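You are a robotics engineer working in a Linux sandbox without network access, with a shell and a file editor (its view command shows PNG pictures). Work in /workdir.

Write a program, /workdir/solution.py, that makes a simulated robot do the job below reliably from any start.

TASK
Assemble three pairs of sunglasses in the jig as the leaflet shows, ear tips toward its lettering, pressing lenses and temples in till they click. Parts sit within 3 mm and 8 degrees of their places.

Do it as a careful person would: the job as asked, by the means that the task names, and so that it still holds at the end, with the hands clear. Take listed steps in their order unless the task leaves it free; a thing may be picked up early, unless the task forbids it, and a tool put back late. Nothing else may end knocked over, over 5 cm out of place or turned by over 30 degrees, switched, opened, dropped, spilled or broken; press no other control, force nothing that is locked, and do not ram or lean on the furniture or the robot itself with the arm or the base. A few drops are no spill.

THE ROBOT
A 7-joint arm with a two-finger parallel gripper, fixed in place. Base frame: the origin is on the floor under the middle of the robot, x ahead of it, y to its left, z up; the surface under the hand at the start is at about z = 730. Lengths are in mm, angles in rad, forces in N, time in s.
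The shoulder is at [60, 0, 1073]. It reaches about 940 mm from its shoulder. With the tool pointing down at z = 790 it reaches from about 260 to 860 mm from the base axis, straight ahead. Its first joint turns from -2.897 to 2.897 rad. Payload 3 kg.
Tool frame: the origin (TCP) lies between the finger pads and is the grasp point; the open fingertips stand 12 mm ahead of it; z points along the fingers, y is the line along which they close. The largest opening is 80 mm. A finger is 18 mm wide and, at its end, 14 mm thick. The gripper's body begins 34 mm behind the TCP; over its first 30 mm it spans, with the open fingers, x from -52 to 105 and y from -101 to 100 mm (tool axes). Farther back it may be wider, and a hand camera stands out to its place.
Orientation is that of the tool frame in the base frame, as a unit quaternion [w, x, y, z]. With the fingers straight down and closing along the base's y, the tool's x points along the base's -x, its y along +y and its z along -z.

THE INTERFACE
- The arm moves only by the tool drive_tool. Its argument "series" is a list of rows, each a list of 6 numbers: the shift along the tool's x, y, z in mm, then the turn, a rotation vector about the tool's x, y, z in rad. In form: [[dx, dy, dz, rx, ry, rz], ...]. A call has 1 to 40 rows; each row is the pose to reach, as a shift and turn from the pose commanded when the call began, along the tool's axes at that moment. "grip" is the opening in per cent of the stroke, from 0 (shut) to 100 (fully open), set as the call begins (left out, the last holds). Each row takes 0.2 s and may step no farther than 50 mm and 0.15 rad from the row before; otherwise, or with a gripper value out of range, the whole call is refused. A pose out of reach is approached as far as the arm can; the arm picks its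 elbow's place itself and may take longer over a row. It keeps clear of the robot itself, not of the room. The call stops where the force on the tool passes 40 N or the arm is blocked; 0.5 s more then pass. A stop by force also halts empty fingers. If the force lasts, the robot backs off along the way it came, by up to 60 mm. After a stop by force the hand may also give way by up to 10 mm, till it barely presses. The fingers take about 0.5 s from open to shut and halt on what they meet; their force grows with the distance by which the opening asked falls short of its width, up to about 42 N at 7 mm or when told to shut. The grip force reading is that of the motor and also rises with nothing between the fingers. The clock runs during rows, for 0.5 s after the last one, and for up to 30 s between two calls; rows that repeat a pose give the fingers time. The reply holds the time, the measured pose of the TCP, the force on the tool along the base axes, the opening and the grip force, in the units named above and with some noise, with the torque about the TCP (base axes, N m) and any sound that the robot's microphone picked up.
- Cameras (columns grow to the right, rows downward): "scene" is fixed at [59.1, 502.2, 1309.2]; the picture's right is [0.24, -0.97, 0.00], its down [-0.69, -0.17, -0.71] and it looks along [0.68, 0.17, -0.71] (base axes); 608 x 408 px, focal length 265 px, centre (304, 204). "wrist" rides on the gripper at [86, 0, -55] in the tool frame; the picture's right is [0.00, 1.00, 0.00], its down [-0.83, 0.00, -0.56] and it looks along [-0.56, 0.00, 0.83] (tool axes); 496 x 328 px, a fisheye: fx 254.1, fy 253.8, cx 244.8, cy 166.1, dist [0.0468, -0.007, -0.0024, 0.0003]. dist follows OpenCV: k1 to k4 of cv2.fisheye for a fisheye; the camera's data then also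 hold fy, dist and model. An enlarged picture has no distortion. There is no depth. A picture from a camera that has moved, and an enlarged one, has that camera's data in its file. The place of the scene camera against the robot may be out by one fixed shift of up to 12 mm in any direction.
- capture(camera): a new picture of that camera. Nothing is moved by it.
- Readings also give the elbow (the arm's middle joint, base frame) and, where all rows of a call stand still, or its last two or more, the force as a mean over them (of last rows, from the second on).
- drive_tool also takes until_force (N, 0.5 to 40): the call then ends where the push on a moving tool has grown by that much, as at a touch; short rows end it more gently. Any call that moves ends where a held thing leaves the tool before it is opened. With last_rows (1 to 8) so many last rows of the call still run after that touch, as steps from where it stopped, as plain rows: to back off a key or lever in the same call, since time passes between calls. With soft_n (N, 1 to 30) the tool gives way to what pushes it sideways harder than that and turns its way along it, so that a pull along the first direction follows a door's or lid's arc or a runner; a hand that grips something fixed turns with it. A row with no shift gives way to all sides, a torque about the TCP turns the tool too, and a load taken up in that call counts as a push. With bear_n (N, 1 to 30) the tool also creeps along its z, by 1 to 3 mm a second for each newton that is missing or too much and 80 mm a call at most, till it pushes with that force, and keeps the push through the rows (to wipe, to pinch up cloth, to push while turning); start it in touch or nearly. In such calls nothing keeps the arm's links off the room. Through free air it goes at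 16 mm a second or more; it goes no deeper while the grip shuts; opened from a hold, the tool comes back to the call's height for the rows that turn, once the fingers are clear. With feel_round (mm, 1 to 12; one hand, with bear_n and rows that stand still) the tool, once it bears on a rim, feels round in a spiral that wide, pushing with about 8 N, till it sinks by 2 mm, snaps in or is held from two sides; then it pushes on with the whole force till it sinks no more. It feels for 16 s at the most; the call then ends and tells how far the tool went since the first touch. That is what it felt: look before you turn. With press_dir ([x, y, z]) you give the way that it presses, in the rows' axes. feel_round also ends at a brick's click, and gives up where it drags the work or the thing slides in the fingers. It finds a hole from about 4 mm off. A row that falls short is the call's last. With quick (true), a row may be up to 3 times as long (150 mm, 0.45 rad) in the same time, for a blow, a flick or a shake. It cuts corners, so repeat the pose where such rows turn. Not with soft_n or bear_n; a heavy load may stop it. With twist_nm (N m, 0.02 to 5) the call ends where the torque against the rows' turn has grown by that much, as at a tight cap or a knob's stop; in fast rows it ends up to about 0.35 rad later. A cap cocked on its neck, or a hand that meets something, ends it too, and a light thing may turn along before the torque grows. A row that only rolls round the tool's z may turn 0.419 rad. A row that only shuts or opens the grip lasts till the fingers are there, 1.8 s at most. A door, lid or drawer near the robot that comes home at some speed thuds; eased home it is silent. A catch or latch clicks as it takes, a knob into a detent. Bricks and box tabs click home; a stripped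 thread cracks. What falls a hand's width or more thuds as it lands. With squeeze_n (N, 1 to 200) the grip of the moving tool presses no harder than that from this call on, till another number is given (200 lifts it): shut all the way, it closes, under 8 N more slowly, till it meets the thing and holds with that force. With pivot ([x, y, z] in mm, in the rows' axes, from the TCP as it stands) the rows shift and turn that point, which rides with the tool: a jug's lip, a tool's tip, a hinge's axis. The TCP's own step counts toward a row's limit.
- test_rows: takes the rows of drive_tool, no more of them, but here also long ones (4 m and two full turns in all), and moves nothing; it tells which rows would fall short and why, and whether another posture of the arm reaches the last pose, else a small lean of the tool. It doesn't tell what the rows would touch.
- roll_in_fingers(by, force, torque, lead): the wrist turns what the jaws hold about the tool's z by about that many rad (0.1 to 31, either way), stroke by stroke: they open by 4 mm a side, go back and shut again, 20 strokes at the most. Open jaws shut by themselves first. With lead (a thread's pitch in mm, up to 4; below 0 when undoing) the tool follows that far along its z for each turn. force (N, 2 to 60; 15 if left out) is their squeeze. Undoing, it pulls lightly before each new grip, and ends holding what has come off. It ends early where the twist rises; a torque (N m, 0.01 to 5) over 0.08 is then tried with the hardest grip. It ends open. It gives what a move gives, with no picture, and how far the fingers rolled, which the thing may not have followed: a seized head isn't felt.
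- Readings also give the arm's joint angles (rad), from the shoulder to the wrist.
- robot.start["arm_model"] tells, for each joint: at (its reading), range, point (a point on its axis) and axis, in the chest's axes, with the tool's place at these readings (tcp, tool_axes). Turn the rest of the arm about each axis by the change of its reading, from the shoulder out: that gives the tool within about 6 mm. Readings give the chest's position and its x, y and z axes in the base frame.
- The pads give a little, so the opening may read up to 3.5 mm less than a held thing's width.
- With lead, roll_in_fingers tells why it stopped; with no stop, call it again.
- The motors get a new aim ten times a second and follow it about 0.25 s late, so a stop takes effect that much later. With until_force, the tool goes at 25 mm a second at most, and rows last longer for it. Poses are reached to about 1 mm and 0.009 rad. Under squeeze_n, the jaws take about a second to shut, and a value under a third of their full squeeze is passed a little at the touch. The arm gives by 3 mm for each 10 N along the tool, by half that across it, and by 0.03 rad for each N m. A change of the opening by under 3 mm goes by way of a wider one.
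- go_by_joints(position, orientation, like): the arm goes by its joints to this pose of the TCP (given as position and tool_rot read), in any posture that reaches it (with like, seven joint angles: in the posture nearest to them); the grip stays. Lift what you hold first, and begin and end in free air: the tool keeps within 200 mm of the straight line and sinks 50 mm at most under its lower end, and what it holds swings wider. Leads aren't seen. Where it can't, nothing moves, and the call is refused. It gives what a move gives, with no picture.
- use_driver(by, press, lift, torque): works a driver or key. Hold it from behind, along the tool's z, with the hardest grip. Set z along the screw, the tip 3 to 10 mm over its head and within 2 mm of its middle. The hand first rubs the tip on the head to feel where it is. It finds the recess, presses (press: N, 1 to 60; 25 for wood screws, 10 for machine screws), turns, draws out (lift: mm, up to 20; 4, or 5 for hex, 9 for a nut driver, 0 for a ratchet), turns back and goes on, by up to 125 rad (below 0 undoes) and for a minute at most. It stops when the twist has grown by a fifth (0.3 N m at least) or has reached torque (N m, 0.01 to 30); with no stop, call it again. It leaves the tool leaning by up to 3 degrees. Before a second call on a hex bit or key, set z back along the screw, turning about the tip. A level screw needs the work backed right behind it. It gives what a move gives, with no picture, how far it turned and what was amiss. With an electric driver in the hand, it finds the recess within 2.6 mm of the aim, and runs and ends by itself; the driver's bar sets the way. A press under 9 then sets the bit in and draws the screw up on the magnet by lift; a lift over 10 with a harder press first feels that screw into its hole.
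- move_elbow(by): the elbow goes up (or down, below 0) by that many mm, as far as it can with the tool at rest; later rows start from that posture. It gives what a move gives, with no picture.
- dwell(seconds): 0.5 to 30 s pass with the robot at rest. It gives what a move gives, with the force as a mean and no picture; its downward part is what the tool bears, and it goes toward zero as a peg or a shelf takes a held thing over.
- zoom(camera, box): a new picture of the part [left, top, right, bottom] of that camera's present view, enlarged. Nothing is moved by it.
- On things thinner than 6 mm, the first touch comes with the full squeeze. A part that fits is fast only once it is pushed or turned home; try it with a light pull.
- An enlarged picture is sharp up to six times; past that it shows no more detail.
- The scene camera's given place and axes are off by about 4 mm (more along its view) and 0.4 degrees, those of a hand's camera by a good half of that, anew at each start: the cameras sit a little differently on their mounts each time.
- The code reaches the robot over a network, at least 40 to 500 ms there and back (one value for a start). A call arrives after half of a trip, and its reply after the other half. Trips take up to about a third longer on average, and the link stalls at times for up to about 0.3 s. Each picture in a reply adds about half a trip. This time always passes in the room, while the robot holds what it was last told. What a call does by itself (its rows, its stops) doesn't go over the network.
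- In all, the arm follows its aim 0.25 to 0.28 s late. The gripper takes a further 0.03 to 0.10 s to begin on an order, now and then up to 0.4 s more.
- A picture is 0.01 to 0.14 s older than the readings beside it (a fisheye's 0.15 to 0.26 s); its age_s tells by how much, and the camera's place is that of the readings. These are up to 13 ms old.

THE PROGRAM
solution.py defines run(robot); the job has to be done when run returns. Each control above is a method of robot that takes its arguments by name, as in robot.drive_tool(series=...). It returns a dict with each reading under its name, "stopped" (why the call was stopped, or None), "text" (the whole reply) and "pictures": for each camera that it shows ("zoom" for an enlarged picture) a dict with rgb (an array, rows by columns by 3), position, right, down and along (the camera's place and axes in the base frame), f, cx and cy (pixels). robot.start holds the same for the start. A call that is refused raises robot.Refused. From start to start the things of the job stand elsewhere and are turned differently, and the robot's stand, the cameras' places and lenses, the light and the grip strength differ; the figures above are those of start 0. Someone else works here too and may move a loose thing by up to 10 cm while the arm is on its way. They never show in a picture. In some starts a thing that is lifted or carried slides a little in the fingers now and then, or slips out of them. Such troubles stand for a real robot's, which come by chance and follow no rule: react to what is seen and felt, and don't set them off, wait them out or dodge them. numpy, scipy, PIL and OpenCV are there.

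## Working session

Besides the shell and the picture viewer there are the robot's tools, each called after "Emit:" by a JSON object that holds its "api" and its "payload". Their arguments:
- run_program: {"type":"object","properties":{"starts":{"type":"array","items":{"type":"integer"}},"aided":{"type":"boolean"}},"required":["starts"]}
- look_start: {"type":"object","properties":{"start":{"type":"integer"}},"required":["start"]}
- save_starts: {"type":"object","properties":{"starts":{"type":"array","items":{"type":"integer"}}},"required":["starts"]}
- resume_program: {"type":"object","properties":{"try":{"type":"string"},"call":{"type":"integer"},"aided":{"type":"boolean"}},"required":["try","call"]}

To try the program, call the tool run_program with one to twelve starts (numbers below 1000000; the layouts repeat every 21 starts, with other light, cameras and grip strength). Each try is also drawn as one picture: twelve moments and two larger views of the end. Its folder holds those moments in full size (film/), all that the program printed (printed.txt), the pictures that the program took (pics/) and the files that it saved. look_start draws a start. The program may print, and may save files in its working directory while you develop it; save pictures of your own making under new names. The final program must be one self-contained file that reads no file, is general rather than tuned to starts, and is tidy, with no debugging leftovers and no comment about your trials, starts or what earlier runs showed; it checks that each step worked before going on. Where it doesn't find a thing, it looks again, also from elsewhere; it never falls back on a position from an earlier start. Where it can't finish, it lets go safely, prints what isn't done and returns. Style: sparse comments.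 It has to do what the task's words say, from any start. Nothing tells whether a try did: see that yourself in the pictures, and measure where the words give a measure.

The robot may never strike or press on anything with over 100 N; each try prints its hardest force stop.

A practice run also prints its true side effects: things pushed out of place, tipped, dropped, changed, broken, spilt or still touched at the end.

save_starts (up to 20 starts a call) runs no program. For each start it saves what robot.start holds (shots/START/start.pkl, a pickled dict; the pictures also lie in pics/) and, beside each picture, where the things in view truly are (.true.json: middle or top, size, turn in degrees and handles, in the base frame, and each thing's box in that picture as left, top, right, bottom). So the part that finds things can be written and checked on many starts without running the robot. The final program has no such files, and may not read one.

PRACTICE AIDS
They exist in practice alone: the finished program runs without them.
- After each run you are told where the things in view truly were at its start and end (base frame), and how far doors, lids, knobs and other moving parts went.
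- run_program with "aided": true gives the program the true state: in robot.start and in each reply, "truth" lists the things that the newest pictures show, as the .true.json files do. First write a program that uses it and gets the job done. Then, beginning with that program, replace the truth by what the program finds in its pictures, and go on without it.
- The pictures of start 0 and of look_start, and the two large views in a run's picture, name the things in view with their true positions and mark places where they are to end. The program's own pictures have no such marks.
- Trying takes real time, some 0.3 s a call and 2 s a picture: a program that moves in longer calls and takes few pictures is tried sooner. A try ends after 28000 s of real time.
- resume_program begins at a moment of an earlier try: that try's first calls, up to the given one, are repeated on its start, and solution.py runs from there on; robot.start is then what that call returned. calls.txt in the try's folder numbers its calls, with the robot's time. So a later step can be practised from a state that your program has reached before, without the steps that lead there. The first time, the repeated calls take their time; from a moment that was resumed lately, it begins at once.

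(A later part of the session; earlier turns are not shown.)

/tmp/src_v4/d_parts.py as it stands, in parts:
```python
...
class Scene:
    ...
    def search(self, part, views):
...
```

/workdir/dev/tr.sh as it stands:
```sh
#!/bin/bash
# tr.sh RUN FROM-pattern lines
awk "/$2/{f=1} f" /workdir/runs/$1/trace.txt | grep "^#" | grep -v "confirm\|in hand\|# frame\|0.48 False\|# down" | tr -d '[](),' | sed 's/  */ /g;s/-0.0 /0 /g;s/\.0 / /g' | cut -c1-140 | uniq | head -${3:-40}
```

Emit:
{"api": "run_program", "payload": {"starts": [42,43,44,45,46,47,48,49,50,51,52,53]}}

```text
start 42: the program ran to its end; ended at 1021 s after 871 calls; force stops 0; side effects: none; picture: runs/022_start42/film.png
truly, at the start (base frame, mm): black frame front middle [680.0, 454.0, 748.0], turned 130.0 degrees; red frame front middle [701.0, 49.0, 750.0], turned 162.0 degrees; blue frame front middle [453.0, 415.0, 736.0], turned -48.0 degrees; square sun lens middle [573.0, 346.0, 754.0], turned -89.0 degrees; square sun lens middle [575.0, 106.0, 754.0], turned -89.0 degrees; round sun lens middle [572.0, 426.0, 754.0], turned -89.0 degrees; round sun lens middle [574.0, 186.0, 754.0], turned -89.0 degrees; oval sun lens middle [574.0, 266.0, 754.0], turned -89.0 degrees; oval sun lens middle [576.0, 26.0, 754.0], turned -89.0 degrees; black temple middle [823.0, 75.0, 804.0], turned -90.0 degrees; red temple middle [823.0, 375.0, 804.0], turned -90.0 degrees; red temple middle [823.0, 135.0, 804.0], turned -90.0 degrees; blue temple middle [823.0, 315.0, 804.0], turned -90.0 degrees; blue temple middle [823.0, 195.0, 804.0], turned -90.0 degrees; green bottle middle [580.0, -120.0, 768.0], turned -95.0 degrees; purple bottle middle [680.0, -115.0, 768.0], turned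 -74.0 degrees
truly, at the end (base frame, mm): black frame front middle [659.0, 405.0, 748.0], turned -90.0 degrees; red frame front middle [660.0, 226.0, 748.0], turned -90.0 degrees; blue frame front middle [660.0, 45.0, 748.0], turned -90.0 degrees; square sun lens middle [659.0, 371.0, 746.0], turned -90.0 degrees; round sun lens middle [660.0, 260.0, 746.0], turned -87.0 degrees; round sun lens middle [660.0, 191.0, 746.0], turned -93.0 degrees; oval sun lens middle [660.0, 80.0, 746.0], turned -91.0 degrees; oval sun lens middle [660.0, 11.0, 746.0], turned -90.0 degrees; black temple middle [658.0, 474.0, 817.0], turned -90.0 degrees; black temple middle [658.0, 337.0, 817.0], turned -90.0 degrees; red temple middle [658.0, 294.0, 817.0], turned -90.0 degrees; red temple middle [658.0, 157.0, 817.0], turned -90.0 degrees; blue temple middle [658.0, 114.0, 817.0], turned -90.0 degrees; blue temple middle [658.0, -23.0, 817.0], turned -90.0 degrees; pink bottle middle [620.0, -180.0, 768.0], turned -81.0 degrees; green cap middle [570.0, -270.0, 742.0], turned 90.0 degrees
green lens: stopped in row 5: the held thing left the tool
All three pairs are assembled.

start 43: the program ran to its end; ended at 814 s after 705 calls; force stops 0; side effects: none; picture: runs/022_start43/film.png
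truly, at the start (base frame, mm): black frame front middle [453.0, 182.0, 736.0], turned -75.0 degrees; red frame front middle [696.0, -95.0, 750.0], turned 58.0 degrees; blue frame front middle [721.0, 310.0, 750.0], turned -63.0 degrees; square sun lens middle [556.0, 335.0, 754.0], turned -94.0 degrees; square sun lens middle [540.0, 96.0, 754.0], turned -94.0 degrees; round sun lens middle [562.0, 415.0, 754.0], turned -94.0 degrees; round sun lens middle [545.0, 176.0, 754.0], turned -94.0 degrees; oval sun lens middle [551.0, 255.0, 754.0], turned -94.0 degrees; oval sun lens middle [534.0, 16.0, 754.0], turned -94.0 degrees; black temple middle [822.0, 173.0, 804.0], turned -89.0 degrees; black temple middle [825.0, -7.0, 804.0], turned -89.0 degrees; red temple middle [819.0, 293.0, 804.0], turned -89.0 degrees; red temple middle [824.0, 53.0, 804.0], turned -89.0 degrees; blue temple middle [821.0, 233.0, 804.0], turned -89.0 degrees; blue temple middle [823.0, 113.0, 804.0], turned -89.0 degrees; forked post middle [312.0, 592.0, 804.0], turned -90.0 degrees
truly, at the end (base frame, mm): black frame front middle [660.0, 306.0, 748.0], turned -90.0 degrees; red frame front middle [660.0, 125.0, 748.0], turned -90.0 degrees; blue frame front middle [660.0, -55.0, 748.0], turned -90.0 degrees; square sun lens middle [660.0, 340.0, 746.0], turned -90.0 degrees; square sun lens middle [659.0, 271.0, 746.0], turned -90.0 degrees; round sun lens middle [660.0, 160.0, 746.0], turned -93.0 degrees; round sun lens middle [660.0, 91.0, 746.0], turned -93.0 degrees; oval sun lens middle [660.0, -20.0, 746.0], turned -90.0 degrees; oval sun lens middle [660.0, -89.0, 746.0], turned -90.0 degrees; black temple middle [658.0, 374.0, 817.0], turned -90.0 degrees; black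 temple middle [658.0, 237.0, 817.0], turned -90.0 degrees; red temple middle [658.0, 194.0, 817.0], turned -90.0 degrees; red temple middle [659.0, 57.0, 817.0], turned -90.0 degrees; blue temple middle [658.0, 14.0, 817.0], turned -90.0 degrees; blue temple middle [658.0, -123.0, 817.0], turned -90.0 degrees; pink bottle middle [620.0, -280.0, 768.0], turned -81.0 degrees
All three pairs are assembled.

start 44: the program ran to its end; ended at 947 s after 761 calls; force stops 0; side effects: none; picture: runs/022_start44/film.png
truly, at the start (base frame, mm): black frame front middle [715.0, 279.0, 750.0], turned 138.0 degrees; red frame front middle [729.0, 67.0, 750.0], turned 104.0 degrees; blue frame front middle [675.0, 473.0, 750.0], turned -26.0 degrees; square sun lens middle [516.0, 423.0, 754.0], turned -87.0 degrees; square sun lens middle [529.0, 184.0, 754.0], turned -87.0 degrees; round sun lens middle [512.0, 503.0, 754.0], turned -87.0 degrees; round sun lens middle [524.0, 263.0, 754.0], turned -87.0 degrees; oval sun lens middle [520.0, 343.0, 754.0], turned -87.0 degrees; oval sun lens middle [533.0, 104.0, 754.0], turned -87.0 degrees; black temple middle [823.0, 305.0, 804.0], turned -90.0 degrees; black temple middle [823.0, 125.0, 804.0], turned -90.0 degrees; red temple middle [823.0, 425.0, 804.0], turned -90.0 degrees; red temple middle [823.0, 185.0, 804.0], turned -90.0 degrees; blue temple middle [823.0, 365.0, 804.0], turned -90.0 degrees; blue temple middle [823.0, 245.0, 804.0], turned -90.0 degrees; green bottle middle [580.0, -70.0, 768.0], turned -95.0 degrees
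truly, at the end (base frame, mm): black frame front middle [660.0, 455.0, 748.0], turned -90.0 degrees; red frame front middle [660.0, 275.0, 748.0], turned -90.0 degrees; blue frame front middle [660.0, 95.0, 748.0], turned -90.0 degrees; square sun lens middle [660.0, 490.0, 746.0], turned -90.0 degrees; square sun lens middle [660.0, 421.0, 746.0], turned -90.0 degrees; round sun lens middle [660.0, 310.0, 746.0], turned -86.0 degrees; round sun lens middle [660.0, 241.0, 746.0], turned -87.0 degrees; oval sun lens middle [660.0, 130.0, 746.0], turned -90.0 degrees; oval sun lens middle [660.0, 61.0, 746.0], turned -90.0 degrees; black temple middle [658.0, 524.0, 817.0], turned -90.0 degrees; black temple middle [658.0, 387.0, 817.0], turned -90.0 degrees; red temple middle [658.0, 207.0, 817.0], turned -89.0 degrees; red temple middle [658.0, 344.0, 817.0], turned -90.0 degrees; blue temple middle [658.0, 164.0, 817.0], turned -91.0 degrees; blue temple middle [658.0, 27.0, 817.0], turned -90.0 degrees; purple cap middle [570.0, -275.0, 742.0], turned 90.0 degrees
red frame front: it is not where it was
All three pairs are assembled.

start 45: the program ran to its end; ended at 1143 s after 825 calls; force stops 0; side effects: none; picture: runs/022_start45/film.png
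truly, at the start (base frame, mm): black frame front middle [662.0, 138.0, 748.0], turned -69.0 degrees; red frame front middle [665.0, -34.0, 748.0], turned 107.0 degrees; blue frame front middle [755.0, 443.0, 745.0], turned 57.0 degrees; square sun lens middle [531.0, 291.0, 754.0], turned -102.0 degrees; square sun lens middle [479.0, 56.0, 754.0], turned -102.0 degrees; round sun lens middle [548.0, 369.0, 754.0], turned -102.0 degrees; round sun lens middle [496.0, 134.0, 754.0], turned -102.0 degrees; oval sun lens middle [514.0, 212.0, 754.0], turned -102.0 degrees; oval sun lens middle [462.0, -22.0, 754.0], turned -102.0 degrees; black temple middle [817.0, 172.0, 804.0], turned -92.0 degrees; black temple middle [810.0, -8.0, 804.0], turned -92.0 degrees; red temple middle [822.0, 292.0, 804.0], turned -92.0 degrees; red temple middle [812.0, 52.0, 804.0], turned -92.0 degrees; blue temple middle [819.0, 232.0, 804.0], turned -92.0 degrees; blue temple middle [815.0, 112.0, 804.0], turned -92.0 degrees; green bottle middle [580.0, -170.0, 768.0], turned -95.0 degrees
truly, at the end (base frame, mm): black frame front middle [660.0, 355.0, 748.0], turned -90.0 degrees; red frame front middle [660.0, 175.0, 748.0], turned -90.0 degrees; blue frame front middle [660.0, -5.0, 748.0], turned -90.0 degrees; square sun lens middle [660.0, 390.0, 746.0], turned -90.0 degrees; square sun lens middle [660.0, 321.0, 746.0], turned -90.0 degrees; round sun lens middle [660.0, 210.0, 746.0], turned -102.0 degrees; round sun lens middle [660.0, 141.0, 746.0], turned -103.0 degrees; oval sun lens middle [660.0, 30.0, 746.0], turned -89.0 degrees; oval sun lens middle [660.0, -39.0, 746.0], turned -91.0 degrees; black temple middle [658.0, 424.0, 817.0], turned -90.0 degrees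; black temple middle [658.0, 287.0, 817.0], turned -90.0 degrees; red temple middle [658.0, 244.0, 817.0], turned -90.0 degrees; red temple middle [658.0, 107.0, 817.0], turned -90.0 degrees; blue temple middle [658.0, 64.0, 817.0], turned -90.0 degrees; blue temple middle [658.0, -73.0, 817.0], turned -90.0 degrees; pink bottle middle [620.0, -230.0, 768.0], turned -81.0 degrees
red temple: no way to grasp it
All three pairs are assembled.

start 46: the program ran to its end; ended at 770 s after 677 calls; force stops 1, the hardest at 40 N; side effects: none; picture: runs/022_start46/film.png
truly, at the start (base frame, mm): black frame front middle [440.0, 355.0, 736.0], turned 115.0 degrees; red frame front middle [753.0, -50.0, 750.0], turned 179.0 degrees; blue frame front middle [728.0, 238.0, 750.0], turned 113.0 degrees; square sun lens middle [571.0, 331.0, 754.0], turned -91.0 degrees; square sun lens middle [567.0, 91.0, 754.0], turned -91.0 degrees; round sun lens middle [572.0, 411.0, 754.0], turned -91.0 degrees; round sun lens middle [569.0, 171.0, 754.0], turned -91.0 degrees; oval sun lens middle [570.0, 251.0, 754.0], turned -91.0 degrees; oval sun lens middle [566.0, 11.0, 754.0], turned -91.0 degrees; black temple middle [823.0, 255.0, 804.0], turned -90.0 degrees; black temple middle [823.0, 75.0, 804.0], turned -90.0 degrees; red temple middle [823.0, 375.0, 804.0], turned -90.0 degrees; red temple middle [823.0, 135.0, 804.0], turned -90.0 degrees; blue temple middle [823.0, 315.0, 804.0], turned -90.0 degrees; blue temple middle [823.0, 195.0, 804.0], turned -90.0 degrees; green bottle middle [580.0, -120.0, 768.0], turned -95.0 degrees
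truly, at the end (base frame, mm): black frame front middle [660.0, 405.0, 748.0], turned -90.0 degrees; red frame front middle [660.0, 225.0, 748.0], turned -90.0 degrees; blue frame front middle [660.0, 45.0, 748.0], turned -90.0 degrees; square sun lens middle [660.0, 440.0, 746.0], turned -90.0 degrees; square sun lens middle [660.0, 371.0, 746.0], turned -90.0 degrees; round sun lens middle [660.0, 260.0, 746.0], turned -91.0 degrees; round sun lens middle [660.0, 191.0, 746.0], turned -93.0 degrees; oval sun lens middle [660.0, 79.0, 746.0], turned -90.0 degrees; oval sun lens middle [660.0, 10.0, 746.0], turned -90.0 degrees; black temple middle [658.0, 474.0, 817.0], turned -90.0 degrees; black temple middle [658.0, 337.0, 817.0], turned -90.0 degrees; red temple middle [658.0, 294.0, 817.0], turned -90.0 degrees; red temple middle [658.0, 157.0, 817.0], turned -90.0 degrees; blue temple middle [658.0, 113.0, 817.0], turned -90.0 degrees; blue temple middle [658.0, -24.0, 817.0], turned -90.0 degrees; pink bottle middle [620.0, -180.0, 768.0], turned -81.0 degrees
All three pairs are assembled.

start 47: the program ran to its end; ended at 1114 s after 689 calls; force stops 0; side effects: none; picture: runs/022_start47/film.png
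truly, at the start (base frame, mm): black frame front middle [725.0, 178.0, 745.0], turned 96.0 degrees; red frame front middle [787.0, -82.0, 749.0], turned 5.0 degrees; blue frame front middle [756.0, 344.0, 750.0], turned -88.0 degrees; square sun lens middle [524.0, 265.0, 754.0], turned -96.0 degrees; square sun lens middle [501.0, 27.0, 754.0], turned -96.0 degrees; round sun lens middle [532.0, 345.0, 754.0], turned -96.0 degrees; round sun lens middle [509.0, 106.0, 754.0], turned -96.0 degrees; oval sun lens middle [517.0, 186.0, 754.0], turned -96.0 degrees; oval sun lens middle [493.0, -53.0, 754.0], turned -96.0 degrees; black temple middle [823.0, 205.0, 804.0], turned -90.0 degrees; black temple middle [823.0, 25.0, 804.0], turned -90.0 degrees; red temple middle [823.0, 325.0, 804.0], turned -90.0 degrees; red temple middle [823.0, 85.0, 804.0], turned -90.0 degrees; blue temple middle [823.0, 265.0, 804.0], turned -90.0 degrees; blue temple middle [823.0, 145.0, 804.0], turned -90.0 degrees; green bottle middle [580.0, -170.0, 768.0], turned -95.0 degrees
truly, at the end (base frame, mm): black frame front middle [660.0, 355.0, 748.0], turned -90.0 degrees; red frame front middle [660.0, 175.0, 748.0], turned -90.0 degrees; blue frame front middle [660.0, -5.0, 748.0], turned -90.0 degrees; square sun lens middle [660.0, 389.0, 746.0], turned -90.0 degrees; square sun lens middle [660.0, 320.0, 746.0], turned -91.0 degrees; round sun lens middle [660.0, 210.0, 746.0], turned -94.0 degrees; round sun lens middle [660.0, 141.0, 746.0], turned -94.0 degrees; oval sun lens middle [660.0, 29.0, 746.0], turned -90.0 degrees; oval sun lens middle [660.0, -40.0, 746.0], turned -90.0 degrees; black temple middle [658.0, 286.0, 817.0], turned -90.0 degrees; red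 temple middle [658.0, 244.0, 817.0], turned -90.0 degrees; red temple middle [658.0, 107.0, 817.0], turned -90.0 degrees; blue temple middle [658.0, 63.0, 817.0], turned -91.0 degrees; blue temple middle [658.0, -74.0, 817.0], turned -90.0 degrees; pink bottle middle [620.0, -230.0, 768.0], turned -81.0 degrees; blue bottle middle [710.0, -230.0, 768.0], turned -102.0 degrees
All three pairs are assembled.

start 48: the program ran to its end; ended at 807 s after 724 calls; force stops 0; side effects: none; picture: runs/022_start48/film.png
truly, at the start (base frame, mm): black frame front middle [695.0, 170.0, 750.0], turned -37.0 degrees; red frame front middle [726.0, 2.0, 750.0], turned -104.0 degrees; blue frame front middle [694.0, 360.0, 750.0], turned -7.0 degrees; square sun lens middle [554.0, 431.0, 754.0], turned -97.0 degrees; square sun lens middle [524.0, 193.0, 754.0], turned -97.0 degrees; round sun lens middle [564.0, 511.0, 754.0], turned -97.0 degrees; round sun lens middle [534.0, 273.0, 754.0], turned -97.0 degrees; oval sun lens middle [544.0, 352.0, 754.0], turned -97.0 degrees; oval sun lens middle [514.0, 114.0, 754.0], turned -97.0 degrees; black temple middle [813.0, 229.0, 804.0], turned -87.0 degrees; black temple middle [823.0, 50.0, 804.0], turned -87.0 degrees; red temple middle [806.0, 349.0, 804.0], turned -87.0 degrees; red temple middle [820.0, 110.0, 804.0], turned -87.0 degrees; blue temple middle [809.0, 289.0, 804.0], turned -87.0 degrees; blue temple middle [816.0, 169.0, 804.0], turned -87.0 degrees; forked post middle [312.0, 692.0, 804.0], turned -90.0 degrees
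truly, at the end (base frame, mm): red frame front middle [660.0, 226.0, 748.0], turned -90.0 degrees; blue frame front middle [660.0, 45.0, 748.0], turned -90.0 degrees; round sun lens middle [660.0, 260.0, 746.0], turned -96.0 degrees; round sun lens middle [660.0, 191.0, 746.0], turned -95.0 degrees; oval sun lens middle [660.0, 79.0, 746.0], turned -90.0 degrees; oval sun lens middle [660.0, 10.0, 746.0], turned 90.0 degrees; red temple middle [658.0, 294.0, 817.0], turned -90.0 degrees; red temple middle [658.0, 157.0, 817.0], turned -90.0 degrees; blue temple middle [659.0, 114.0, 817.0], turned -91.0 degrees; blue temple middle [658.0, -24.0, 817.0], turned -90.0 degrees; pink bottle middle [620.0, -180.0, 768.0], turned -81.0 degrees; green cap middle [570.0, -270.0, 742.0], turned 90.0 degrees; pink pump middle [805.0, -270.0, 779.0], turned -90.0 degrees; blue bottle middle [710.0, -180.0, 768.0], turned -102.0 degrees; purple cap middle [570.0, -325.0, 742.0], turned 90.0 degrees; blue pump middle [805.0, -325.0, 779.0], turned -90.0 degrees
All three pairs are assembled.

start 49: the program ran to its end; ended at 863 s after 678 calls; force stops 0; side effects: none; picture: runs/022_start49/film.png
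truly, at the start (base frame, mm): black frame front middle [748.0, 79.0, 750.0], turned -103.0 degrees; red frame front middle [661.0, -145.0, 748.0], turned -121.0 degrees; blue frame front middle [743.0, 287.0, 748.0], turned -111.0 degrees; square sun lens middle [513.0, 209.0, 754.0], turned -87.0 degrees; square sun lens middle [528.0, -31.0, 754.0], turned -87.0 degrees; round sun lens middle [509.0, 289.0, 754.0], turned -87.0 degrees; round sun lens middle [523.0, 49.0, 754.0], turned -87.0 degrees; oval sun lens middle [518.0, 129.0, 754.0], turned -87.0 degrees; oval sun lens middle [533.0, -110.0, 754.0], turned -87.0 degrees; black temple middle [826.0, 52.0, 804.0], turned -89.0 degrees; black temple middle [829.0, -128.0, 804.0], turned -89.0 degrees; red temple middle [824.0, 172.0, 804.0], turned -89.0 degrees; red temple middle [828.0, -68.0, 804.0], turned -89.0 degrees; blue temple middle [825.0, 112.0, 804.0], turned -89.0 degrees; blue temple middle [827.0, -8.0, 804.0], turned -89.0 degrees; lens board middle [521.0, 89.0, 741.0], turned -87.0 degrees
truly, at the end (base frame, mm): black frame front middle [660.0, 205.0, 748.0], turned -90.0 degrees; red frame front middle [660.0, 25.0, 748.0], turned -90.0 degrees; blue frame front middle [660.0, -155.0, 748.0], turned -90.0 degrees; square sun lens middle [660.0, 240.0, 746.0], turned -90.0 degrees; square sun lens middle [660.0, 171.0, 746.0], turned -90.0 degrees; round sun lens middle [660.0, 60.0, 746.0], turned -86.0 degrees; round sun lens middle [660.0, -9.0, 746.0], turned -87.0 degrees; oval sun lens middle [660.0, -120.0, 746.0], turned -90.0 degrees; oval sun lens middle [660.0, -189.0, 746.0], turned -90.0 degrees; black temple middle [658.0, 274.0, 817.0], turned -90.0 degrees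; black temple middle [658.0, 137.0, 817.0], turned -90.0 degrees; red temple middle [658.0, 94.0, 817.0], turned -91.0 degrees; red temple middle [658.0, -43.0, 817.0], turned -90.0 degrees; blue temple middle [658.0, -86.0, 817.0], turned -91.0 degrees; blue temple middle [658.0, -223.0, 817.0], turned -90.0 degrees; purple bottle middle [680.0, -315.0, 768.0], turned -74.0 degrees
All three pairs are assembled.

start 50: the program ran to its end; ended at 1676 s after 1269 calls; force stops 0; side effects: none; picture: runs/022_start50/film.png
truly, at the start (base frame, mm): black frame front middle [713.0, 192.0, 750.0], turned 106.0 degrees; red frame front middle [799.0, 11.0, 745.0], turned 14.0 degrees; blue frame front middle [716.0, 494.0, 751.0], turned 79.0 degrees; square sun lens middle [500.0, 405.0, 754.0], turned -80.0 degrees; square sun lens middle [542.0, 169.0, 754.0], turned -80.0 degrees; round sun lens middle [486.0, 484.0, 754.0], turned -80.0 degrees; round sun lens middle [528.0, 248.0, 754.0], turned -80.0 degrees; oval sun lens middle [514.0, 326.0, 754.0], turned -80.0 degrees; oval sun lens middle [556.0, 90.0, 754.0], turned -80.0 degrees; black temple middle [810.0, 321.0, 804.0], turned -91.0 degrees; black temple middle [808.0, 141.0, 804.0], turned -91.0 degrees; red temple middle [812.0, 441.0, 804.0], turned -91.0 degrees; red temple middle [809.0, 201.0, 804.0], turned -91.0 degrees; blue temple middle [811.0, 381.0, 804.0], turned -91.0 degrees; blue temple middle [810.0, 261.0, 804.0], turned -91.0 degrees; lens board middle [521.0, 287.0, 741.0], turned -80.0 degrees
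truly, at the end (base frame, mm): red frame front middle [659.0, 276.0, 747.0], turned 90.0 degrees; blue frame front middle [660.0, 96.0, 748.0], turned -90.0 degrees; oval sun lens middle [660.0, 130.0, 746.0], turned -90.0 degrees; oval sun lens middle [660.0, 61.0, 746.0], turned -90.0 degrees; red temple middle [812.0, 441.0, 804.0], turned -91.0 degrees; red temple middle [808.0, 201.0, 804.0], turned -91.0 degrees; blue temple middle [658.0, 164.0, 817.0], turned -91.0 degrees; blue temple middle [658.0, 27.0, 817.0], turned -90.0 degrees; purple cap middle [570.0, -275.0, 742.0], turned 90.0 degrees; blue pump middle [805.0, -275.0, 779.0], turned -90.0 degrees; green cap middle [570.0, -220.0, 742.0], turned 90.0 degrees; counter block middle [680.0, -330.0, 744.0], turned -90.0 degrees; yellow cap middle [570.0, -330.0, 742.0], turned 90.0 degrees; pink pump middle [805.0, -220.0, 779.0], turned -90.0 degrees; yellow pump middle [805.0, -330.0, 779.0], turned -90.0 degrees; pink bottle middle [620.0, -130.0, 768.0], turned -81.0 degrees
red frame front: stopped in row 13: the held thing left the tool
red frame front: it does not lie between the pins
red frame front: it does not lie between the pins
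red frame front: it does not lie between the pins
red frame front: it can't be made out in the fingers
red frame front: it does not lie between the pins
red frame front: it does not lie between the pins
red frame front: it can't be made out in the fingers
Not fitted, or not seen in place: red frame front, grey lens, grey lens, red temple, red temple

start 51: the program ran to its end; ended at 1395 s after 876 calls; force stops 0; side effects: none; picture: runs/022_start51/film.png
truly, at the start (base frame, mm): black frame front middle [639.0, 57.0, 748.0], turned -107.0 degrees; red frame front middle [783.0, -168.0, 746.0], turned -60.0 degrees; blue frame front middle [657.0, 395.0, 748.0], turned -64.0 degrees; square sun lens middle [520.0, 278.0, 754.0], turned -93.0 degrees; square sun lens middle [507.0, 39.0, 754.0], turned -93.0 degrees; round sun lens middle [525.0, 358.0, 754.0], turned -93.0 degrees; round sun lens middle [511.0, 119.0, 754.0], turned -93.0 degrees; oval sun lens middle [516.0, 198.0, 754.0], turned -93.0 degrees; oval sun lens middle [502.0, -41.0, 754.0], turned -93.0 degrees; black temple middle [823.0, 155.0, 804.0], turned -90.0 degrees; black temple middle [823.0, -25.0, 804.0], turned -90.0 degrees; red temple middle [823.0, 275.0, 804.0], turned -90.0 degrees; red temple middle [823.0, 35.0, 804.0], turned -90.0 degrees; blue temple middle [823.0, 215.0, 804.0], turned -90.0 degrees; blue temple middle [823.0, 95.0, 804.0], turned -90.0 degrees; forked post middle [312.0, 592.0, 804.0], turned -90.0 degrees
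truly, at the end (base frame, mm): black frame front middle [660.0, 305.0, 748.0], turned -90.0 degrees; red frame front middle [660.0, 125.0, 748.0], turned -90.0 degrees; blue frame front middle [660.0, -55.0, 748.0], turned -90.0 degrees; square sun lens middle [660.0, 271.0, 746.0], turned -90.0 degrees; round sun lens middle [660.0, 160.0, 746.0], turned -94.0 degrees; round sun lens middle [660.0, 91.0, 746.0], turned -93.0 degrees; oval sun lens middle [660.0, -21.0, 746.0], turned -90.0 degrees; oval sun lens middle [660.0, -90.0, 746.0], turned -90.0 degrees; black temple middle [658.0, 237.0, 817.0], turned -90.0 degrees; red temple middle [658.0, 194.0, 817.0], turned -90.0 degrees; red temple middle [658.0, 56.0, 817.0], turned -90.0 degrees; blue temple middle [658.0, 13.0, 817.0], turned -91.0 degrees; blue temple middle [658.0, -124.0, 817.0], turned -90.0 degrees; pink bottle middle [620.0, -280.0, 768.0], turned -81.0 degrees; green bottle middle [580.0, -220.0, 768.0], turned -95.0 degrees; purple bottle middle [680.0, -215.0, 768.0], turned -74.0 degrees
red frame front: stopped in row 16: the held thing left the tool
blue frame front: it is not where it was
All three pairs are assembled.

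start 52: the program ran to its end; ended at 841 s after 680 calls; force stops 0; side effects: none; picture: runs/022_start52/film.png
truly, at the start (base frame, mm): black frame front middle [701.0, 220.0, 750.0], turned -167.0 degrees; red frame front middle [744.0, 17.0, 750.0], turned -106.0 degrees; blue frame front middle [652.0, 375.0, 748.0], turned -68.0 degrees; square sun lens middle [551.0, 434.0, 754.0], turned -89.0 degrees; square sun lens middle [555.0, 194.0, 754.0], turned -89.0 degrees; round sun lens middle [549.0, 514.0, 754.0], turned -89.0 degrees; round sun lens middle [554.0, 274.0, 754.0], turned -89.0 degrees; oval sun lens middle [552.0, 354.0, 754.0], turned -89.0 degrees; oval sun lens middle [557.0, 114.0, 754.0], turned -89.0 degrees; black temple middle [823.0, 255.0, 804.0], turned -90.0 degrees; black temple middle [823.0, 75.0, 804.0], turned -90.0 degrees; red temple middle [823.0, 375.0, 804.0], turned -90.0 degrees; red temple middle [823.0, 135.0, 804.0], turned -90.0 degrees; blue temple middle [823.0, 315.0, 804.0], turned -90.0 degrees; blue temple middle [823.0, 195.0, 804.0], turned -90.0 degrees; lens board middle [553.0, 314.0, 741.0], turned -89.0 degrees
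truly, at the end (base frame, mm): black frame front middle [660.0, 405.0, 748.0], turned -90.0 degrees; red frame front middle [660.0, 225.0, 748.0], turned -90.0 degrees; blue frame front middle [660.0, 45.0, 748.0], turned -90.0 degrees; square sun lens middle [660.0, 440.0, 746.0], turned -90.0 degrees; square sun lens middle [659.0, 371.0, 746.0], turned -90.0 degrees; round sun lens middle [660.0, 260.0, 746.0], turned -87.0 degrees; round sun lens middle [660.0, 191.0, 746.0], turned -87.0 degrees; oval sun lens middle [660.0, 79.0, 746.0], turned -90.0 degrees; oval sun lens middle [660.0, 10.0, 746.0], turned -90.0 degrees; black temple middle [658.0, 474.0, 817.0], turned -90.0 degrees; black temple middle [658.0, 337.0, 817.0], turned -90.0 degrees; red temple middle [658.0, 294.0, 817.0], turned -91.0 degrees; red temple middle [658.0, 156.0, 817.0], turned -90.0 degrees; blue temple middle [659.0, 114.0, 817.0], turned -91.0 degrees; blue temple middle [658.0, -24.0, 817.0], turned -90.0 degrees; pink bottle middle [620.0, -180.0, 768.0], turned -81.0 degrees
All three pairs are assembled.

start 53: the program ran to its end; ended at 969 s after 671 calls; force stops 0; side effects: none; picture: runs/022_start53/film.png
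truly, at the start (base frame, mm): black frame front middle [644.0, 376.0, 748.0], turned 109.0 degrees; red frame front middle [760.0, -74.0, 749.0], turned 103.0 degrees; blue frame front middle [752.0, 307.0, 750.0], turned 93.0 degrees; square sun lens middle [529.0, 313.0, 754.0], turned -87.0 degrees; square sun lens middle [540.0, 74.0, 754.0], turned -87.0 degrees; round sun lens middle [525.0, 393.0, 754.0], turned -87.0 degrees; round sun lens middle [536.0, 154.0, 754.0], turned -87.0 degrees; oval sun lens middle [533.0, 234.0, 754.0], turned -87.0 degrees; oval sun lens middle [544.0, -6.0, 754.0], turned -87.0 degrees; black temple middle [828.0, 212.0, 804.0], turned -90.0 degrees; black temple middle [830.0, 32.0, 804.0], turned -90.0 degrees; red temple middle [827.0, 332.0, 804.0], turned -90.0 degrees; red temple middle [829.0, 92.0, 804.0], turned -90.0 degrees; blue temple middle [828.0, 272.0, 804.0], turned -90.0 degrees; blue temple middle [829.0, 152.0, 804.0], turned -90.0 degrees; green bottle middle [580.0, -170.0, 768.0], turned -95.0 degrees
truly, at the end (base frame, mm): black frame front middle [660.0, 356.0, 748.0], turned -90.0 degrees; red frame front middle [659.0, 176.0, 748.0], turned -90.0 degrees; blue frame front middle [660.0, -4.0, 748.0], turned -90.0 degrees; square sun lens middle [660.0, 390.0, 746.0], turned -90.0 degrees; square sun lens middle [659.0, 321.0, 746.0], turned -90.0 degrees; round sun lens middle [659.0, 210.0, 746.0], turned -87.0 degrees; round sun lens middle [660.0, 141.0, 746.0], turned -87.0 degrees; oval sun lens middle [660.0, 30.0, 746.0], turned -90.0 degrees; oval sun lens middle [660.0, -39.0, 746.0], turned -90.0 degrees; black temple middle [658.0, 424.0, 817.0], turned -90.0 degrees; black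 temple middle [658.0, 287.0, 817.0], turned -90.0 degrees; red temple middle [658.0, 244.0, 817.0], turned -91.0 degrees; red temple middle [658.0, 107.0, 817.0], turned -90.0 degrees; blue temple middle [658.0, 64.0, 817.0], turned -90.0 degrees; blue temple middle [658.0, -73.0, 817.0], turned -90.0 degrees; pink bottle middle [620.0, -230.0, 768.0], turned -81.0 degrees
All three pairs are assembled.
```

```bash
cd /workdir; dev/tr.sh 022_start50 "mount" 90
```

```text
# mount -1.4052 -0.0905 0.3148 0.0016 0.0018 0.0023 jig 653.47 275.72 742 -90 0 -0.0
# search blue frame front 0.86 716.46 494.33 743.43 78.88 -0.5 -2.96
# search red frame front 0.9 797.82 12.88 738.22 13.38 4.94 11.54
# search black frame front 0.79 713.41 192.42 743.29 106.07 0.26 -1.74
# search orange lens 0.92 514.19 326.65 752.06 100.3 -0.06 0.12
# search orange lens 0.91 555.95 90.72 752.87 99.88 2.99 2.21
# search grey lens 0.92 486.15 484.24 751.63 89.5 -0.59 -0.33
# search grey lens 0.85 528.19 247.9 752.13 93.01 0.12 -0.43
# search green lens 0.99 500.25 405.48 751.69 99.93 0.47 -0.37
# search green lens 0.98 542.17 169.18 752.39 100.36 0.2 -0.32
# search blue temple 0.97 821.48 261.51 735.15 -90.56 0.03 1.47
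# search blue temple 0.97 823.67 381.35 734.91 -90.83 0.03 1.49
# search red temple 0.99 824.67 441.36 734.74 -91.18 0.09 1.48
# search red temple 0.92 820.82 201.56 734.78 -91.2 0.17 1.36
# search black temple 0.96 822.18 321.51 734.96 -90.54 0.06 1.28
# search black temple 0.92 819.85 141.36 734.68 -90.55 -0.12 1.17
# plan blue frame front 1.73 -68.7 9 17.8 90 0 180 -0. -3. -11. 423.47 155.7 730 -135 0 0 False
# locate 0.87 -0.14 -0.19 0.02 0.27 -0.43 -0.24
# locate 0.66 -2.02 1.13 -0.02 -0.48 0.28 0.25
# plan black frame front 0.23 0 0 13.1 90 0 -180 0. -2. 16. 659.65 455.72 742 -90 0 0 True
# locate 0.79 0.16 0.36 -0.04 -0.03 0.11 0.17
# pins 0.57 0.26 0 0 0 0 -0.0
# laid 0.89 0.02 -0.14 -0.83 0.08 0.06 0.62
# plan red frame front 0.36 0 0 13.1 90 0 -180 10. 7. -77. 659.67 275.72 742 -90 0 0 True
# locate 0.95 -0.2 -0.08 -0.05 0.06 -0.14 0.31
# TROUBLE red frame front stopped in row 13: the held thing left the tool; the commanded pose is now the measured one
# search red frame front 0.71 606.57 225.16 748.61 21.13 0.44 14.65
# plan red frame front 0.16 0 0 13.1 -90 0 180 14. 6. 111. 659.67 275.72 742 -90 0 0 True
# locate 0.41 -0.62 0.03 -0.01 0.13 0.08 -0.01
# pins 0.45 0.26 0 0 0 0 0.0
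# laid 0.62 0.16 -1.62 7.6 0.11 0.29 10.73
# TROUBLE red frame front it does not lie between the pins
# plan red frame front 0.02 0 0 13.1 -90 0 180 0. -11. 0. 659.67 275.72 742 -90 0 0 True
# locate 0.53 0 -0.09 0 -0.03 -0.05 -0.09
# pins 0.37 0.11 0 0 0 0 0.0
# laid 0.63 -0.02 -1.65 7.75 0.21 0.44 10.69
# TROUBLE red frame front it does not lie between the pins
# plan blue frame front 0.11 0 0 13.1 -90 0 180 0. 0. -45. 659.68 95.72 742 -90 0 0 True
# locate 0.96 0.18 -0.23 -0.05 -0.01 -0.02 -0.55
# pins 0.52 0.09 0 0 0 0 0.0
# laid 0.96 -0.12 0.73 -0.44 0.05 0.05 -0.74
# plan red frame front 0.02 0 0 13.1 -90 0 180 0. -12. 0. 659.67 275.72 742 -90 0 0 True
# locate 0.54 0.17 0.02 0 0.05 -0.12 -0.14
# pins 0.39 0.34 0 0 0 0 0.0
# laid 0.64 -0.67 -1.57 7.71 0.15 0.37 10.71
# TROUBLE red frame front it does not lie between the pins
# plan red frame front 0.02 0 0 13.1 90 0 -180 0. -12. 180. 659.67 275.72 742 -90 0 0 True
# locate 0.45 0.29 -0.26 -0.01 -0.14 0.07 0.19
# TROUBLE red frame front it can't be made out in the fingers
# plan red frame front 0.03 0 0 13.1 -90 0 180 -0. -14. 0. 659.67 275.72 742 -90 0 0 True
# locate 0.48 -0.01 -0.53 -0.01 -0.25 -0.04 0.06
# pins 0.39 -0.16 0 0 0 0 0.0
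# laid 0.63 0.38 -1.64 7.73 0.2 0.43 10.76
# TROUBLE red frame front it does not lie between the pins
# plan red frame front 0.02 0 0 13.1 90 0 -180 0. -11. 180. 659.67 275.72 742 -90 0 0 True
# locate 0.45 0.12 -0.13 -0.02 -0.2 0.06 0.23
# pins 0.51 0.27 0 0 0 0 -0.0
# laid 0.46 -0.15 -1.9 6.69 -0.04 0.05 13.04
# TROUBLE red frame front it does not lie between the pins
# plan red frame front 0.02 0 0 13.1 90 0 -180 -0. -12. 180. 659.67 275.72 742 -90 0 0 True
# locate 0.45 -0.13 -0.05 -0.01 -0.03 0.08 0.22
# TROUBLE red frame front it can't be made out in the fingers
# plan green lens 0.06 0 0 13.2 180 0 180 -0. -0. 100. 659.89 489.92 744 90.04 0 0 True
# locate 1 -0.11 0 -0.02 0.12 0.08 0.08
# laid 0.81 -0.59 -1.01 0.42 -0.44 0.91 -0.55
# pressed -0.03 -0.08 -0.4 0 0.24 -0.08 1
# plan green lens 0.08 0 0 13.2 180 0 180 0. -0. 100. 659.65 420.77 744 90.11 0 0 True
# locate 1 -0.33 0 -0.05 -0.19 0.37 0.15
# laid 0.94 0.15 0.74 -0.01 0.02 0.97 -0.28
# pressed -0.61 -0.78 -0.41 0 0 0.16 1
# plan orange lens 0.07 0 0 13.2 180 0 180 0. -0. 100. 660.11 130.26 744 90.01 0 0 True
# locate 1 -0.15 0.06 -0.04 -0.27 0.52 -0.02
# laid 0.98 0.52 0.77 0.65 0.45 0.06 -0.81
# pressed -0.21 -0.84 -0.51 0 -0.16 0 1
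# plan orange lens 0.04 0 0 13.2 0 0 180 -3. 2. -80. 660.29 60.59 743.99 90.02 0 0 True
# locate 0.69 -0.05 0.15 0 -0.49 -0.17 -0.03
# laid 0.99 -0.6 -0.46 0.92 -0.73 -0.02 -0.77
# pressed -0.05 0.01 -0.51 -0.08 0.08 0.08 1
# plan black temple 0.11 0 -9 120 -90 15 -180 -0. -16. -1. 668.81 523.8 747.99 -89.88 0 0 True
# locate 0.99 0.22 -0.01 -0.01 0 -0.03 0.05
# pressed -0.37 0.4 0.9 0.02 0.11 -0.11 1
# plan black temple 0.11 0 -9 120 -90 15 -180 -0. -16. -0. 668.53 386.16 748 -89.9 0 0 True
# locate 0.94 0.2 0.02 0 0.03 0.06 -0.05
# pressed -0.25 -0.6 1.99 0 0 0 1
# plan blue temple 0.24 0 -9 120 -90 20 180 -0. -21. -1. 669 164.75 747.99 -90 0 0 True
# locate 0.99 -0.02 -0.01 -0.01 0.01 0.05 0.05
# pressed -0.04 -0.19 0.77 0 0 0 1
# plan blue temple 0.11 0 -9 120 -90 15 -180 -0. -17. -1. 669.38 27.15 747.99 -90.01 0 0 True
# locate 0.97 -0.04 -0.01 -0.01 0.01 0 0.05
# pressed 0.01 -0.5 1.17 0.11 -0.11 0.02 1
```

View /workdir/runs/022_start50/film.png

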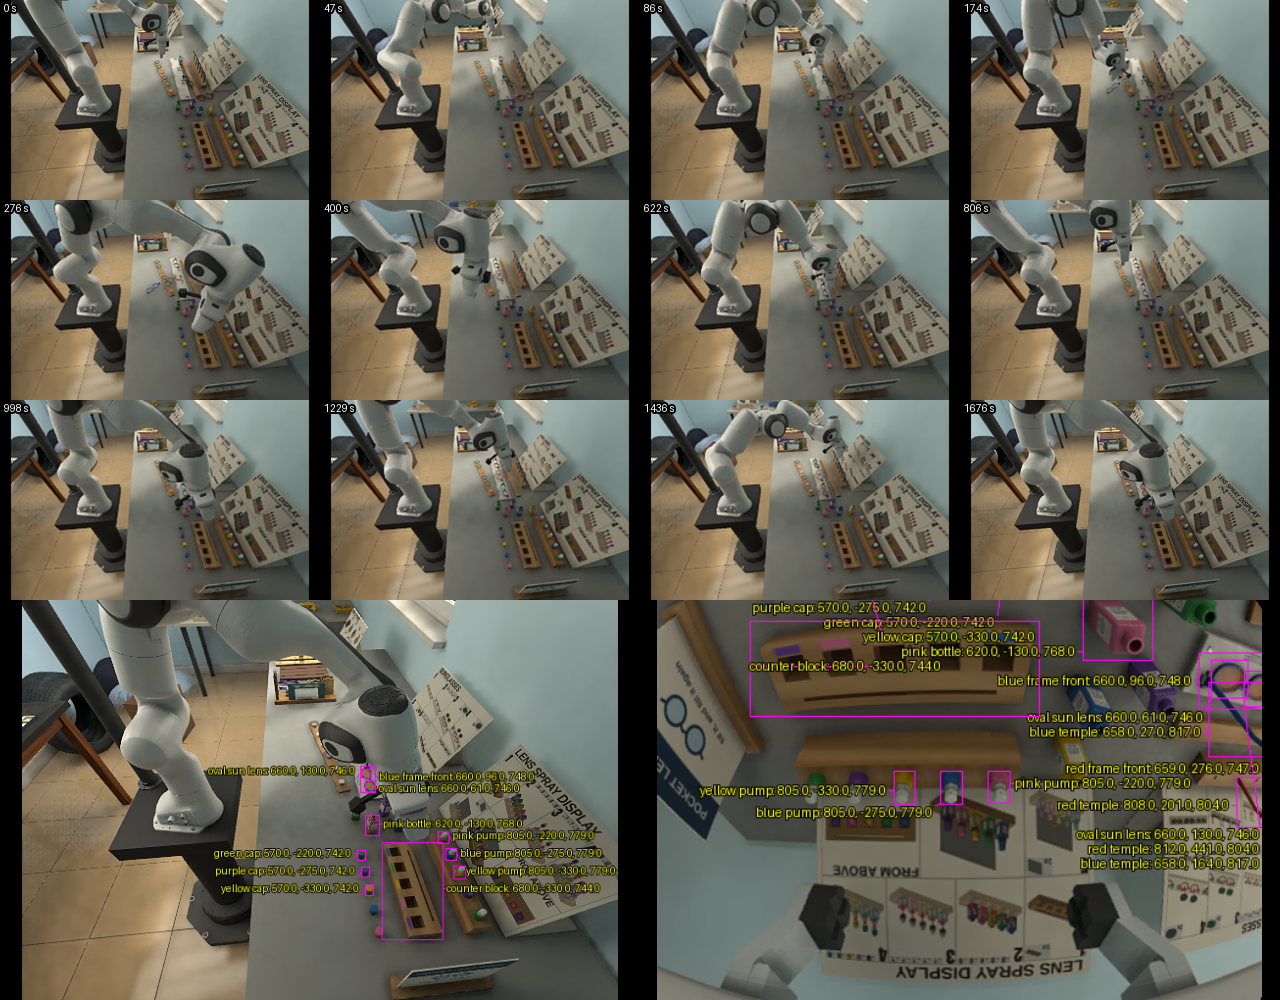

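```bash
cd /workdir; grep -n -B14 "left the tool; the" runs/022_start50/trace.txt | cut -c1-170 | tail -18; grep -B1 "# laid\|# locate" runs/022_start50/trace.txt | grep zoom | head -12 | tr '\n' ' '; cat dev/vw.py | head -30
```

```text
183-146 drive [-21.1, 9.1, 103.6, 4]  -> [804.6, 2.1, 795.7] F [-0.6, -0.5, -0.1] w 39.5 0.0 t 225.9 el 1148 
184-147 dwell 0 {'seconds': 0.5} -> [804.5, 2.1, 795.9] F [0.8, -0.2, 0.4] w 39.5 0.0 t 227.1 el 1142 
185-148 zoom
186-# locate 0.95 ([-0.2, -0.08, -0.05], [0.06, -0.14, 0.31])
187-149 go_by [801.1, 7.9, 764.6]  -> [802.0, 8.1, 764.7] F [0.1, -0.6, -0.2] w 39.5 0.0 t 228.7 el 1131 
188-150 drive [-0.0, 0.0, 14.0, 9] {'until_force': 4, 'soft_n': 30} -> [799.2, 10.5, 751.1] F [0.0, 0.9, 0.1] w 39.5 0.1 t 231.2 el 1127 
189-151 drive [0.0, 0.0, 0.0, 1] {'grip': 0.0, 'squeeze_n': 25} -> [799.3, 10.5, 751.2] F [0.9, 0.3, 0.1] w 28.9 22.3 t 232.7 el 1127 
190-152 drive [5.1, -2.1, -24.4, 4] {'soft_n': 30} -> [799.5, 10.3, 776.0] F [1.5, -0.3, -0.5] w 28.9 22.6 t 234.2 el 1141 
191-153 dwell 0 {'seconds': 0.5} -> [799.5, 10.1, 775.9] F [0.5, 0.5, -0.2] w 28.9 22.4 t 235.4 el 1141 
192-154 zoom
193-# in hand 0.94 ([-0.04, -0.08, -0.32], [0.05, 0.3, -0.63])
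194-155 drive [27.4, -11.2, -130.4, 5]  -> [799.3, 10.7, 910.4] F [-0.2, 0.5, 0.1] w 28.9 22.0 t 237.9 el 1208 
195-156 drive [183.6, -48.0, 42.7, 24]  -> [708.3, 182.9, 909.5] F [0.0, 0.3, 0.0] w 28.8 23.0 t 243.6 el 1294 
196-157 drive [-92.7, 49.4, 7.8, 13]  -> [660.6, 275.8, 910.3] F [0.2, 1.0, -0.2] w 6.5 0.1 t 247.2 el 1295 ['heard: thud', 'stopped in row 13: the held thing left the to
197:# TROUBLE red frame front stopped in row 13: the held thing left the tool; the commanded pose is now the measured one
98 zoom 115 zoom 121 zoom 140 zoom 148 zoom 234 zoom 253 zoom 330 zoom 348 zoom 423 zoom 442 zoom 448 zoom import sys,pickle,cv2,numpy as np,glob
def load(run):
    d=f'/workdir/runs/{run}'; V={}
    with open(d+'/views.pkl','rb') as f:
        while True:
            try: z=pickle.load(f)
            except EOFError: break
            z['rgb']=cv2.imdecode(z['rgb'],1); V[z['n']]=z
    return V,pickle.load(open(d+'/start.pkl','rb'))
if __name__=='__main__':
    V,_=load(sys.argv[1]); cols,h=int(sys.argv[2]),int(sys.argv[3]); ns=[]
    for a in sys.argv[4:] or ['0-9999']:
        lo,hi=(a.split('-')*2)[:2]; ns+=[n for n in V if int(lo)<=n<=int(hi)]
    w=max(int(V[n]['rgb'].shape[1]*h/V[n]['rgb'].shape[0]) for n in ns)
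    M=np.zeros((-(-len(ns)//cols)*h,cols*w,3),np.uint8)
    for k,n in enumerate(ns):
        i=V[n]['rgb'][...,::-1]; i=cv2.resize(i,(int(i.shape[1]*h/i.shape[0]),h),interpolation=cv2.INTER_AREA); cv2.putText(i,str(n),(2,14),0,.5,(0,255,255))
        M[k//cols*h:k//cols*h+h,k%cols*w:k%cols*w+i.shape[1]]=i
    cv2.imwrite('/workdir/view/a.png',M)
```

```bash
cd /workdir; python dev/vw.py 022_start50 3 400 234 253 330
```

```text
(no output)
```

View /workdir/view/a.png

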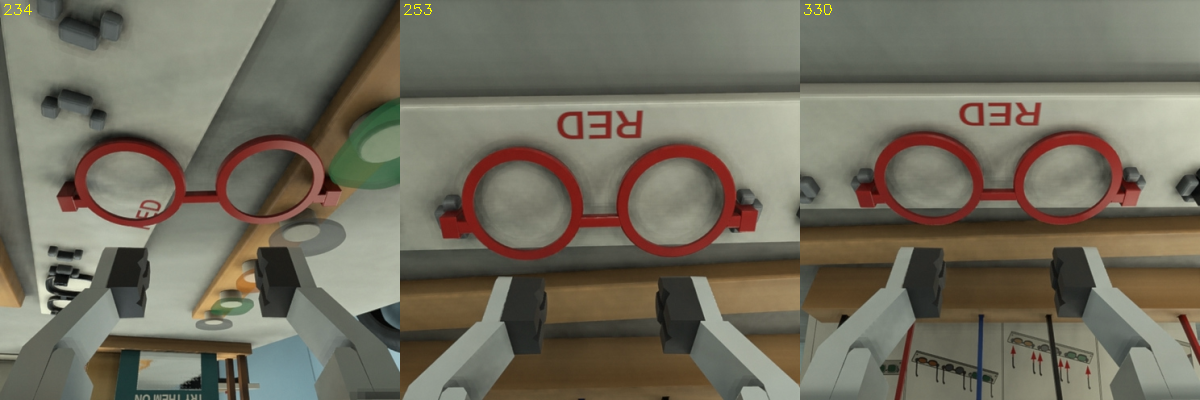

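```bash
cd /workdir
cat > dev/heights.py <<'E'
import re,sys,glob
for d in sorted(glob.glob(f'/workdir/runs/{sys.argv[1]}_*')):
    out=[];cur=None
    for l in open(d+'/trace.txt'):
        if l.startswith('# plan'): cur=[l.split()[3][0],0]; out.append(cur)
        m=re.search(r'-> \[(.*?), (.*?), (.*?)\] F .* w (\S+) (\S+) t',l)
        if m and cur and float(m[4])>2 and float(m[5])>8: cur[1]=max(cur[1],int(float(m[3]))-730)
    print(d[-7:],' '.join(f'{a}{b}' for a,b in out))
E
python dev/heights.py 022; grep -n -B5 -A3 "force on\|stopped in\|stopped:" runs/022_start46/trace.txt | grep -B5 -A3 "40\b.*N\|passed\|over 4" | cut -c1-220 | head -30; grep -B12 "TROUBLE" runs/022_start45/trace.txt | cut -c1-200 | uniq -f1 | tail
```

```text
start42 f63 f67 f60 f59 l60 l64 l55 l61 l61 l61 l60 l61 t196 t173 t197 t196 t172 t172
start43 f57 f99 f59 f59 l60 l60 l60 l60 l60 l60 t173 t172 t172 t173 t172 t173
start44 f51 f123 f0 f70 l61 l63 l60 l61 l60 l61 t173 t197 t173 t221 t173 t173
start45 f66 f66 f74 f60 f59 f59 l60 l60 l60 l60 l61 l60 t207 t172 t172 t172 t172 t174
start46 f124 f124 f60 l60 l60 l59 l60 l60 l60 t196 t172 t173 t196 t172 t172
start47 f69 f182 f72 f60 l60 l60 l60 l61 l60 l61 t197 t220 t173 t173 t173 t174
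start48 f67 f50 f105 f59 f59 l61 l60 l60 l60 l61 l60 t173 t172 t174 t173 t172 t172
start49 f112 f50 f63 l59 l60 l60 l61 l60 l60 t172 t220 t174 t173 t172 t174
start50 f66 f123 f180 f68 f58 f59 f58 f57 f57 f57 f57 l60 l72 l60 l61 t173 t173 t208 t172
start51 f62 f67 f73 f46 f60 f0 f60 l60 l60 l60 l61 l61 l60 t208 t173 t172 t172 t172 t208
start52 f52 f110 f112 l60 l62 l60 l61 l60 l61 t210 t173 t171 t196 t172 t220
start53 f124 f122 f50 l60 l61 l59 l60 l61 l61 t173 t173 t172 t173 t173 t172
575 go_by [658.5, 244.4, 877.9]  -> [658.5, 244.0, 877.1] F [0.5, -0.1, -0.8] w 3.8 21.8 t 810.5 el 1315 
576 dwell 0 {'seconds': 0.5} -> [658.5, 244.1, 877.2] F [0.8, 0.7, -0.1] w 3.8 22.7 t 811.8 el 1315 
577 go_by [658.9, 244.4, 877.6]  -> [659.3, 244.5, 877.3] F [0.2, -0.3, -0.3] w 3.8 21.9 t 812.9 el 1316 
578 drive [1.8, 0.0, 6.5, 8] {'until_force': 4, 'soft_n': 30} -> [658.5, 243.8, 870.5] F [0.4, 0.6, 0.2] w 3.8 21.9 t 815.3 el 1315 
# down ([0.92, -0.2, 2.97], [0.0, -0.27, -0.05])
579 drive [2.2, -0.6, 6.6, 7] {'until_force': 8, 'soft_n': 30} -> [658.7, 244.2, 866.6] F [0.9, 0.5, 6.1] w 3.8 22.2 t 817.6 el 1309 ['heard: snap']
# pressed ([0.05, 0.41, 0.95], [0.02, -0.11, -0.11]) 1
580 drive [-0.0, 0.0, 0.0, 1] {'grip': 16.0, 'squeeze_n': 200} -> [658.7, 244.2, 866.6] F [0.1, -0.1, -0.3] w 12.8 0.2 t 819.3 el 1309 
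581 drive [-0.0, 0.0, -45.0, 4] {'soft_n': 30} -> [647.2, 244.2, 909.7] F [-0.5, -0.3, -0.6] w 12.8 0.1 t 821.0 el 1335 
# TROUBLE red temple no way to grasp it
```

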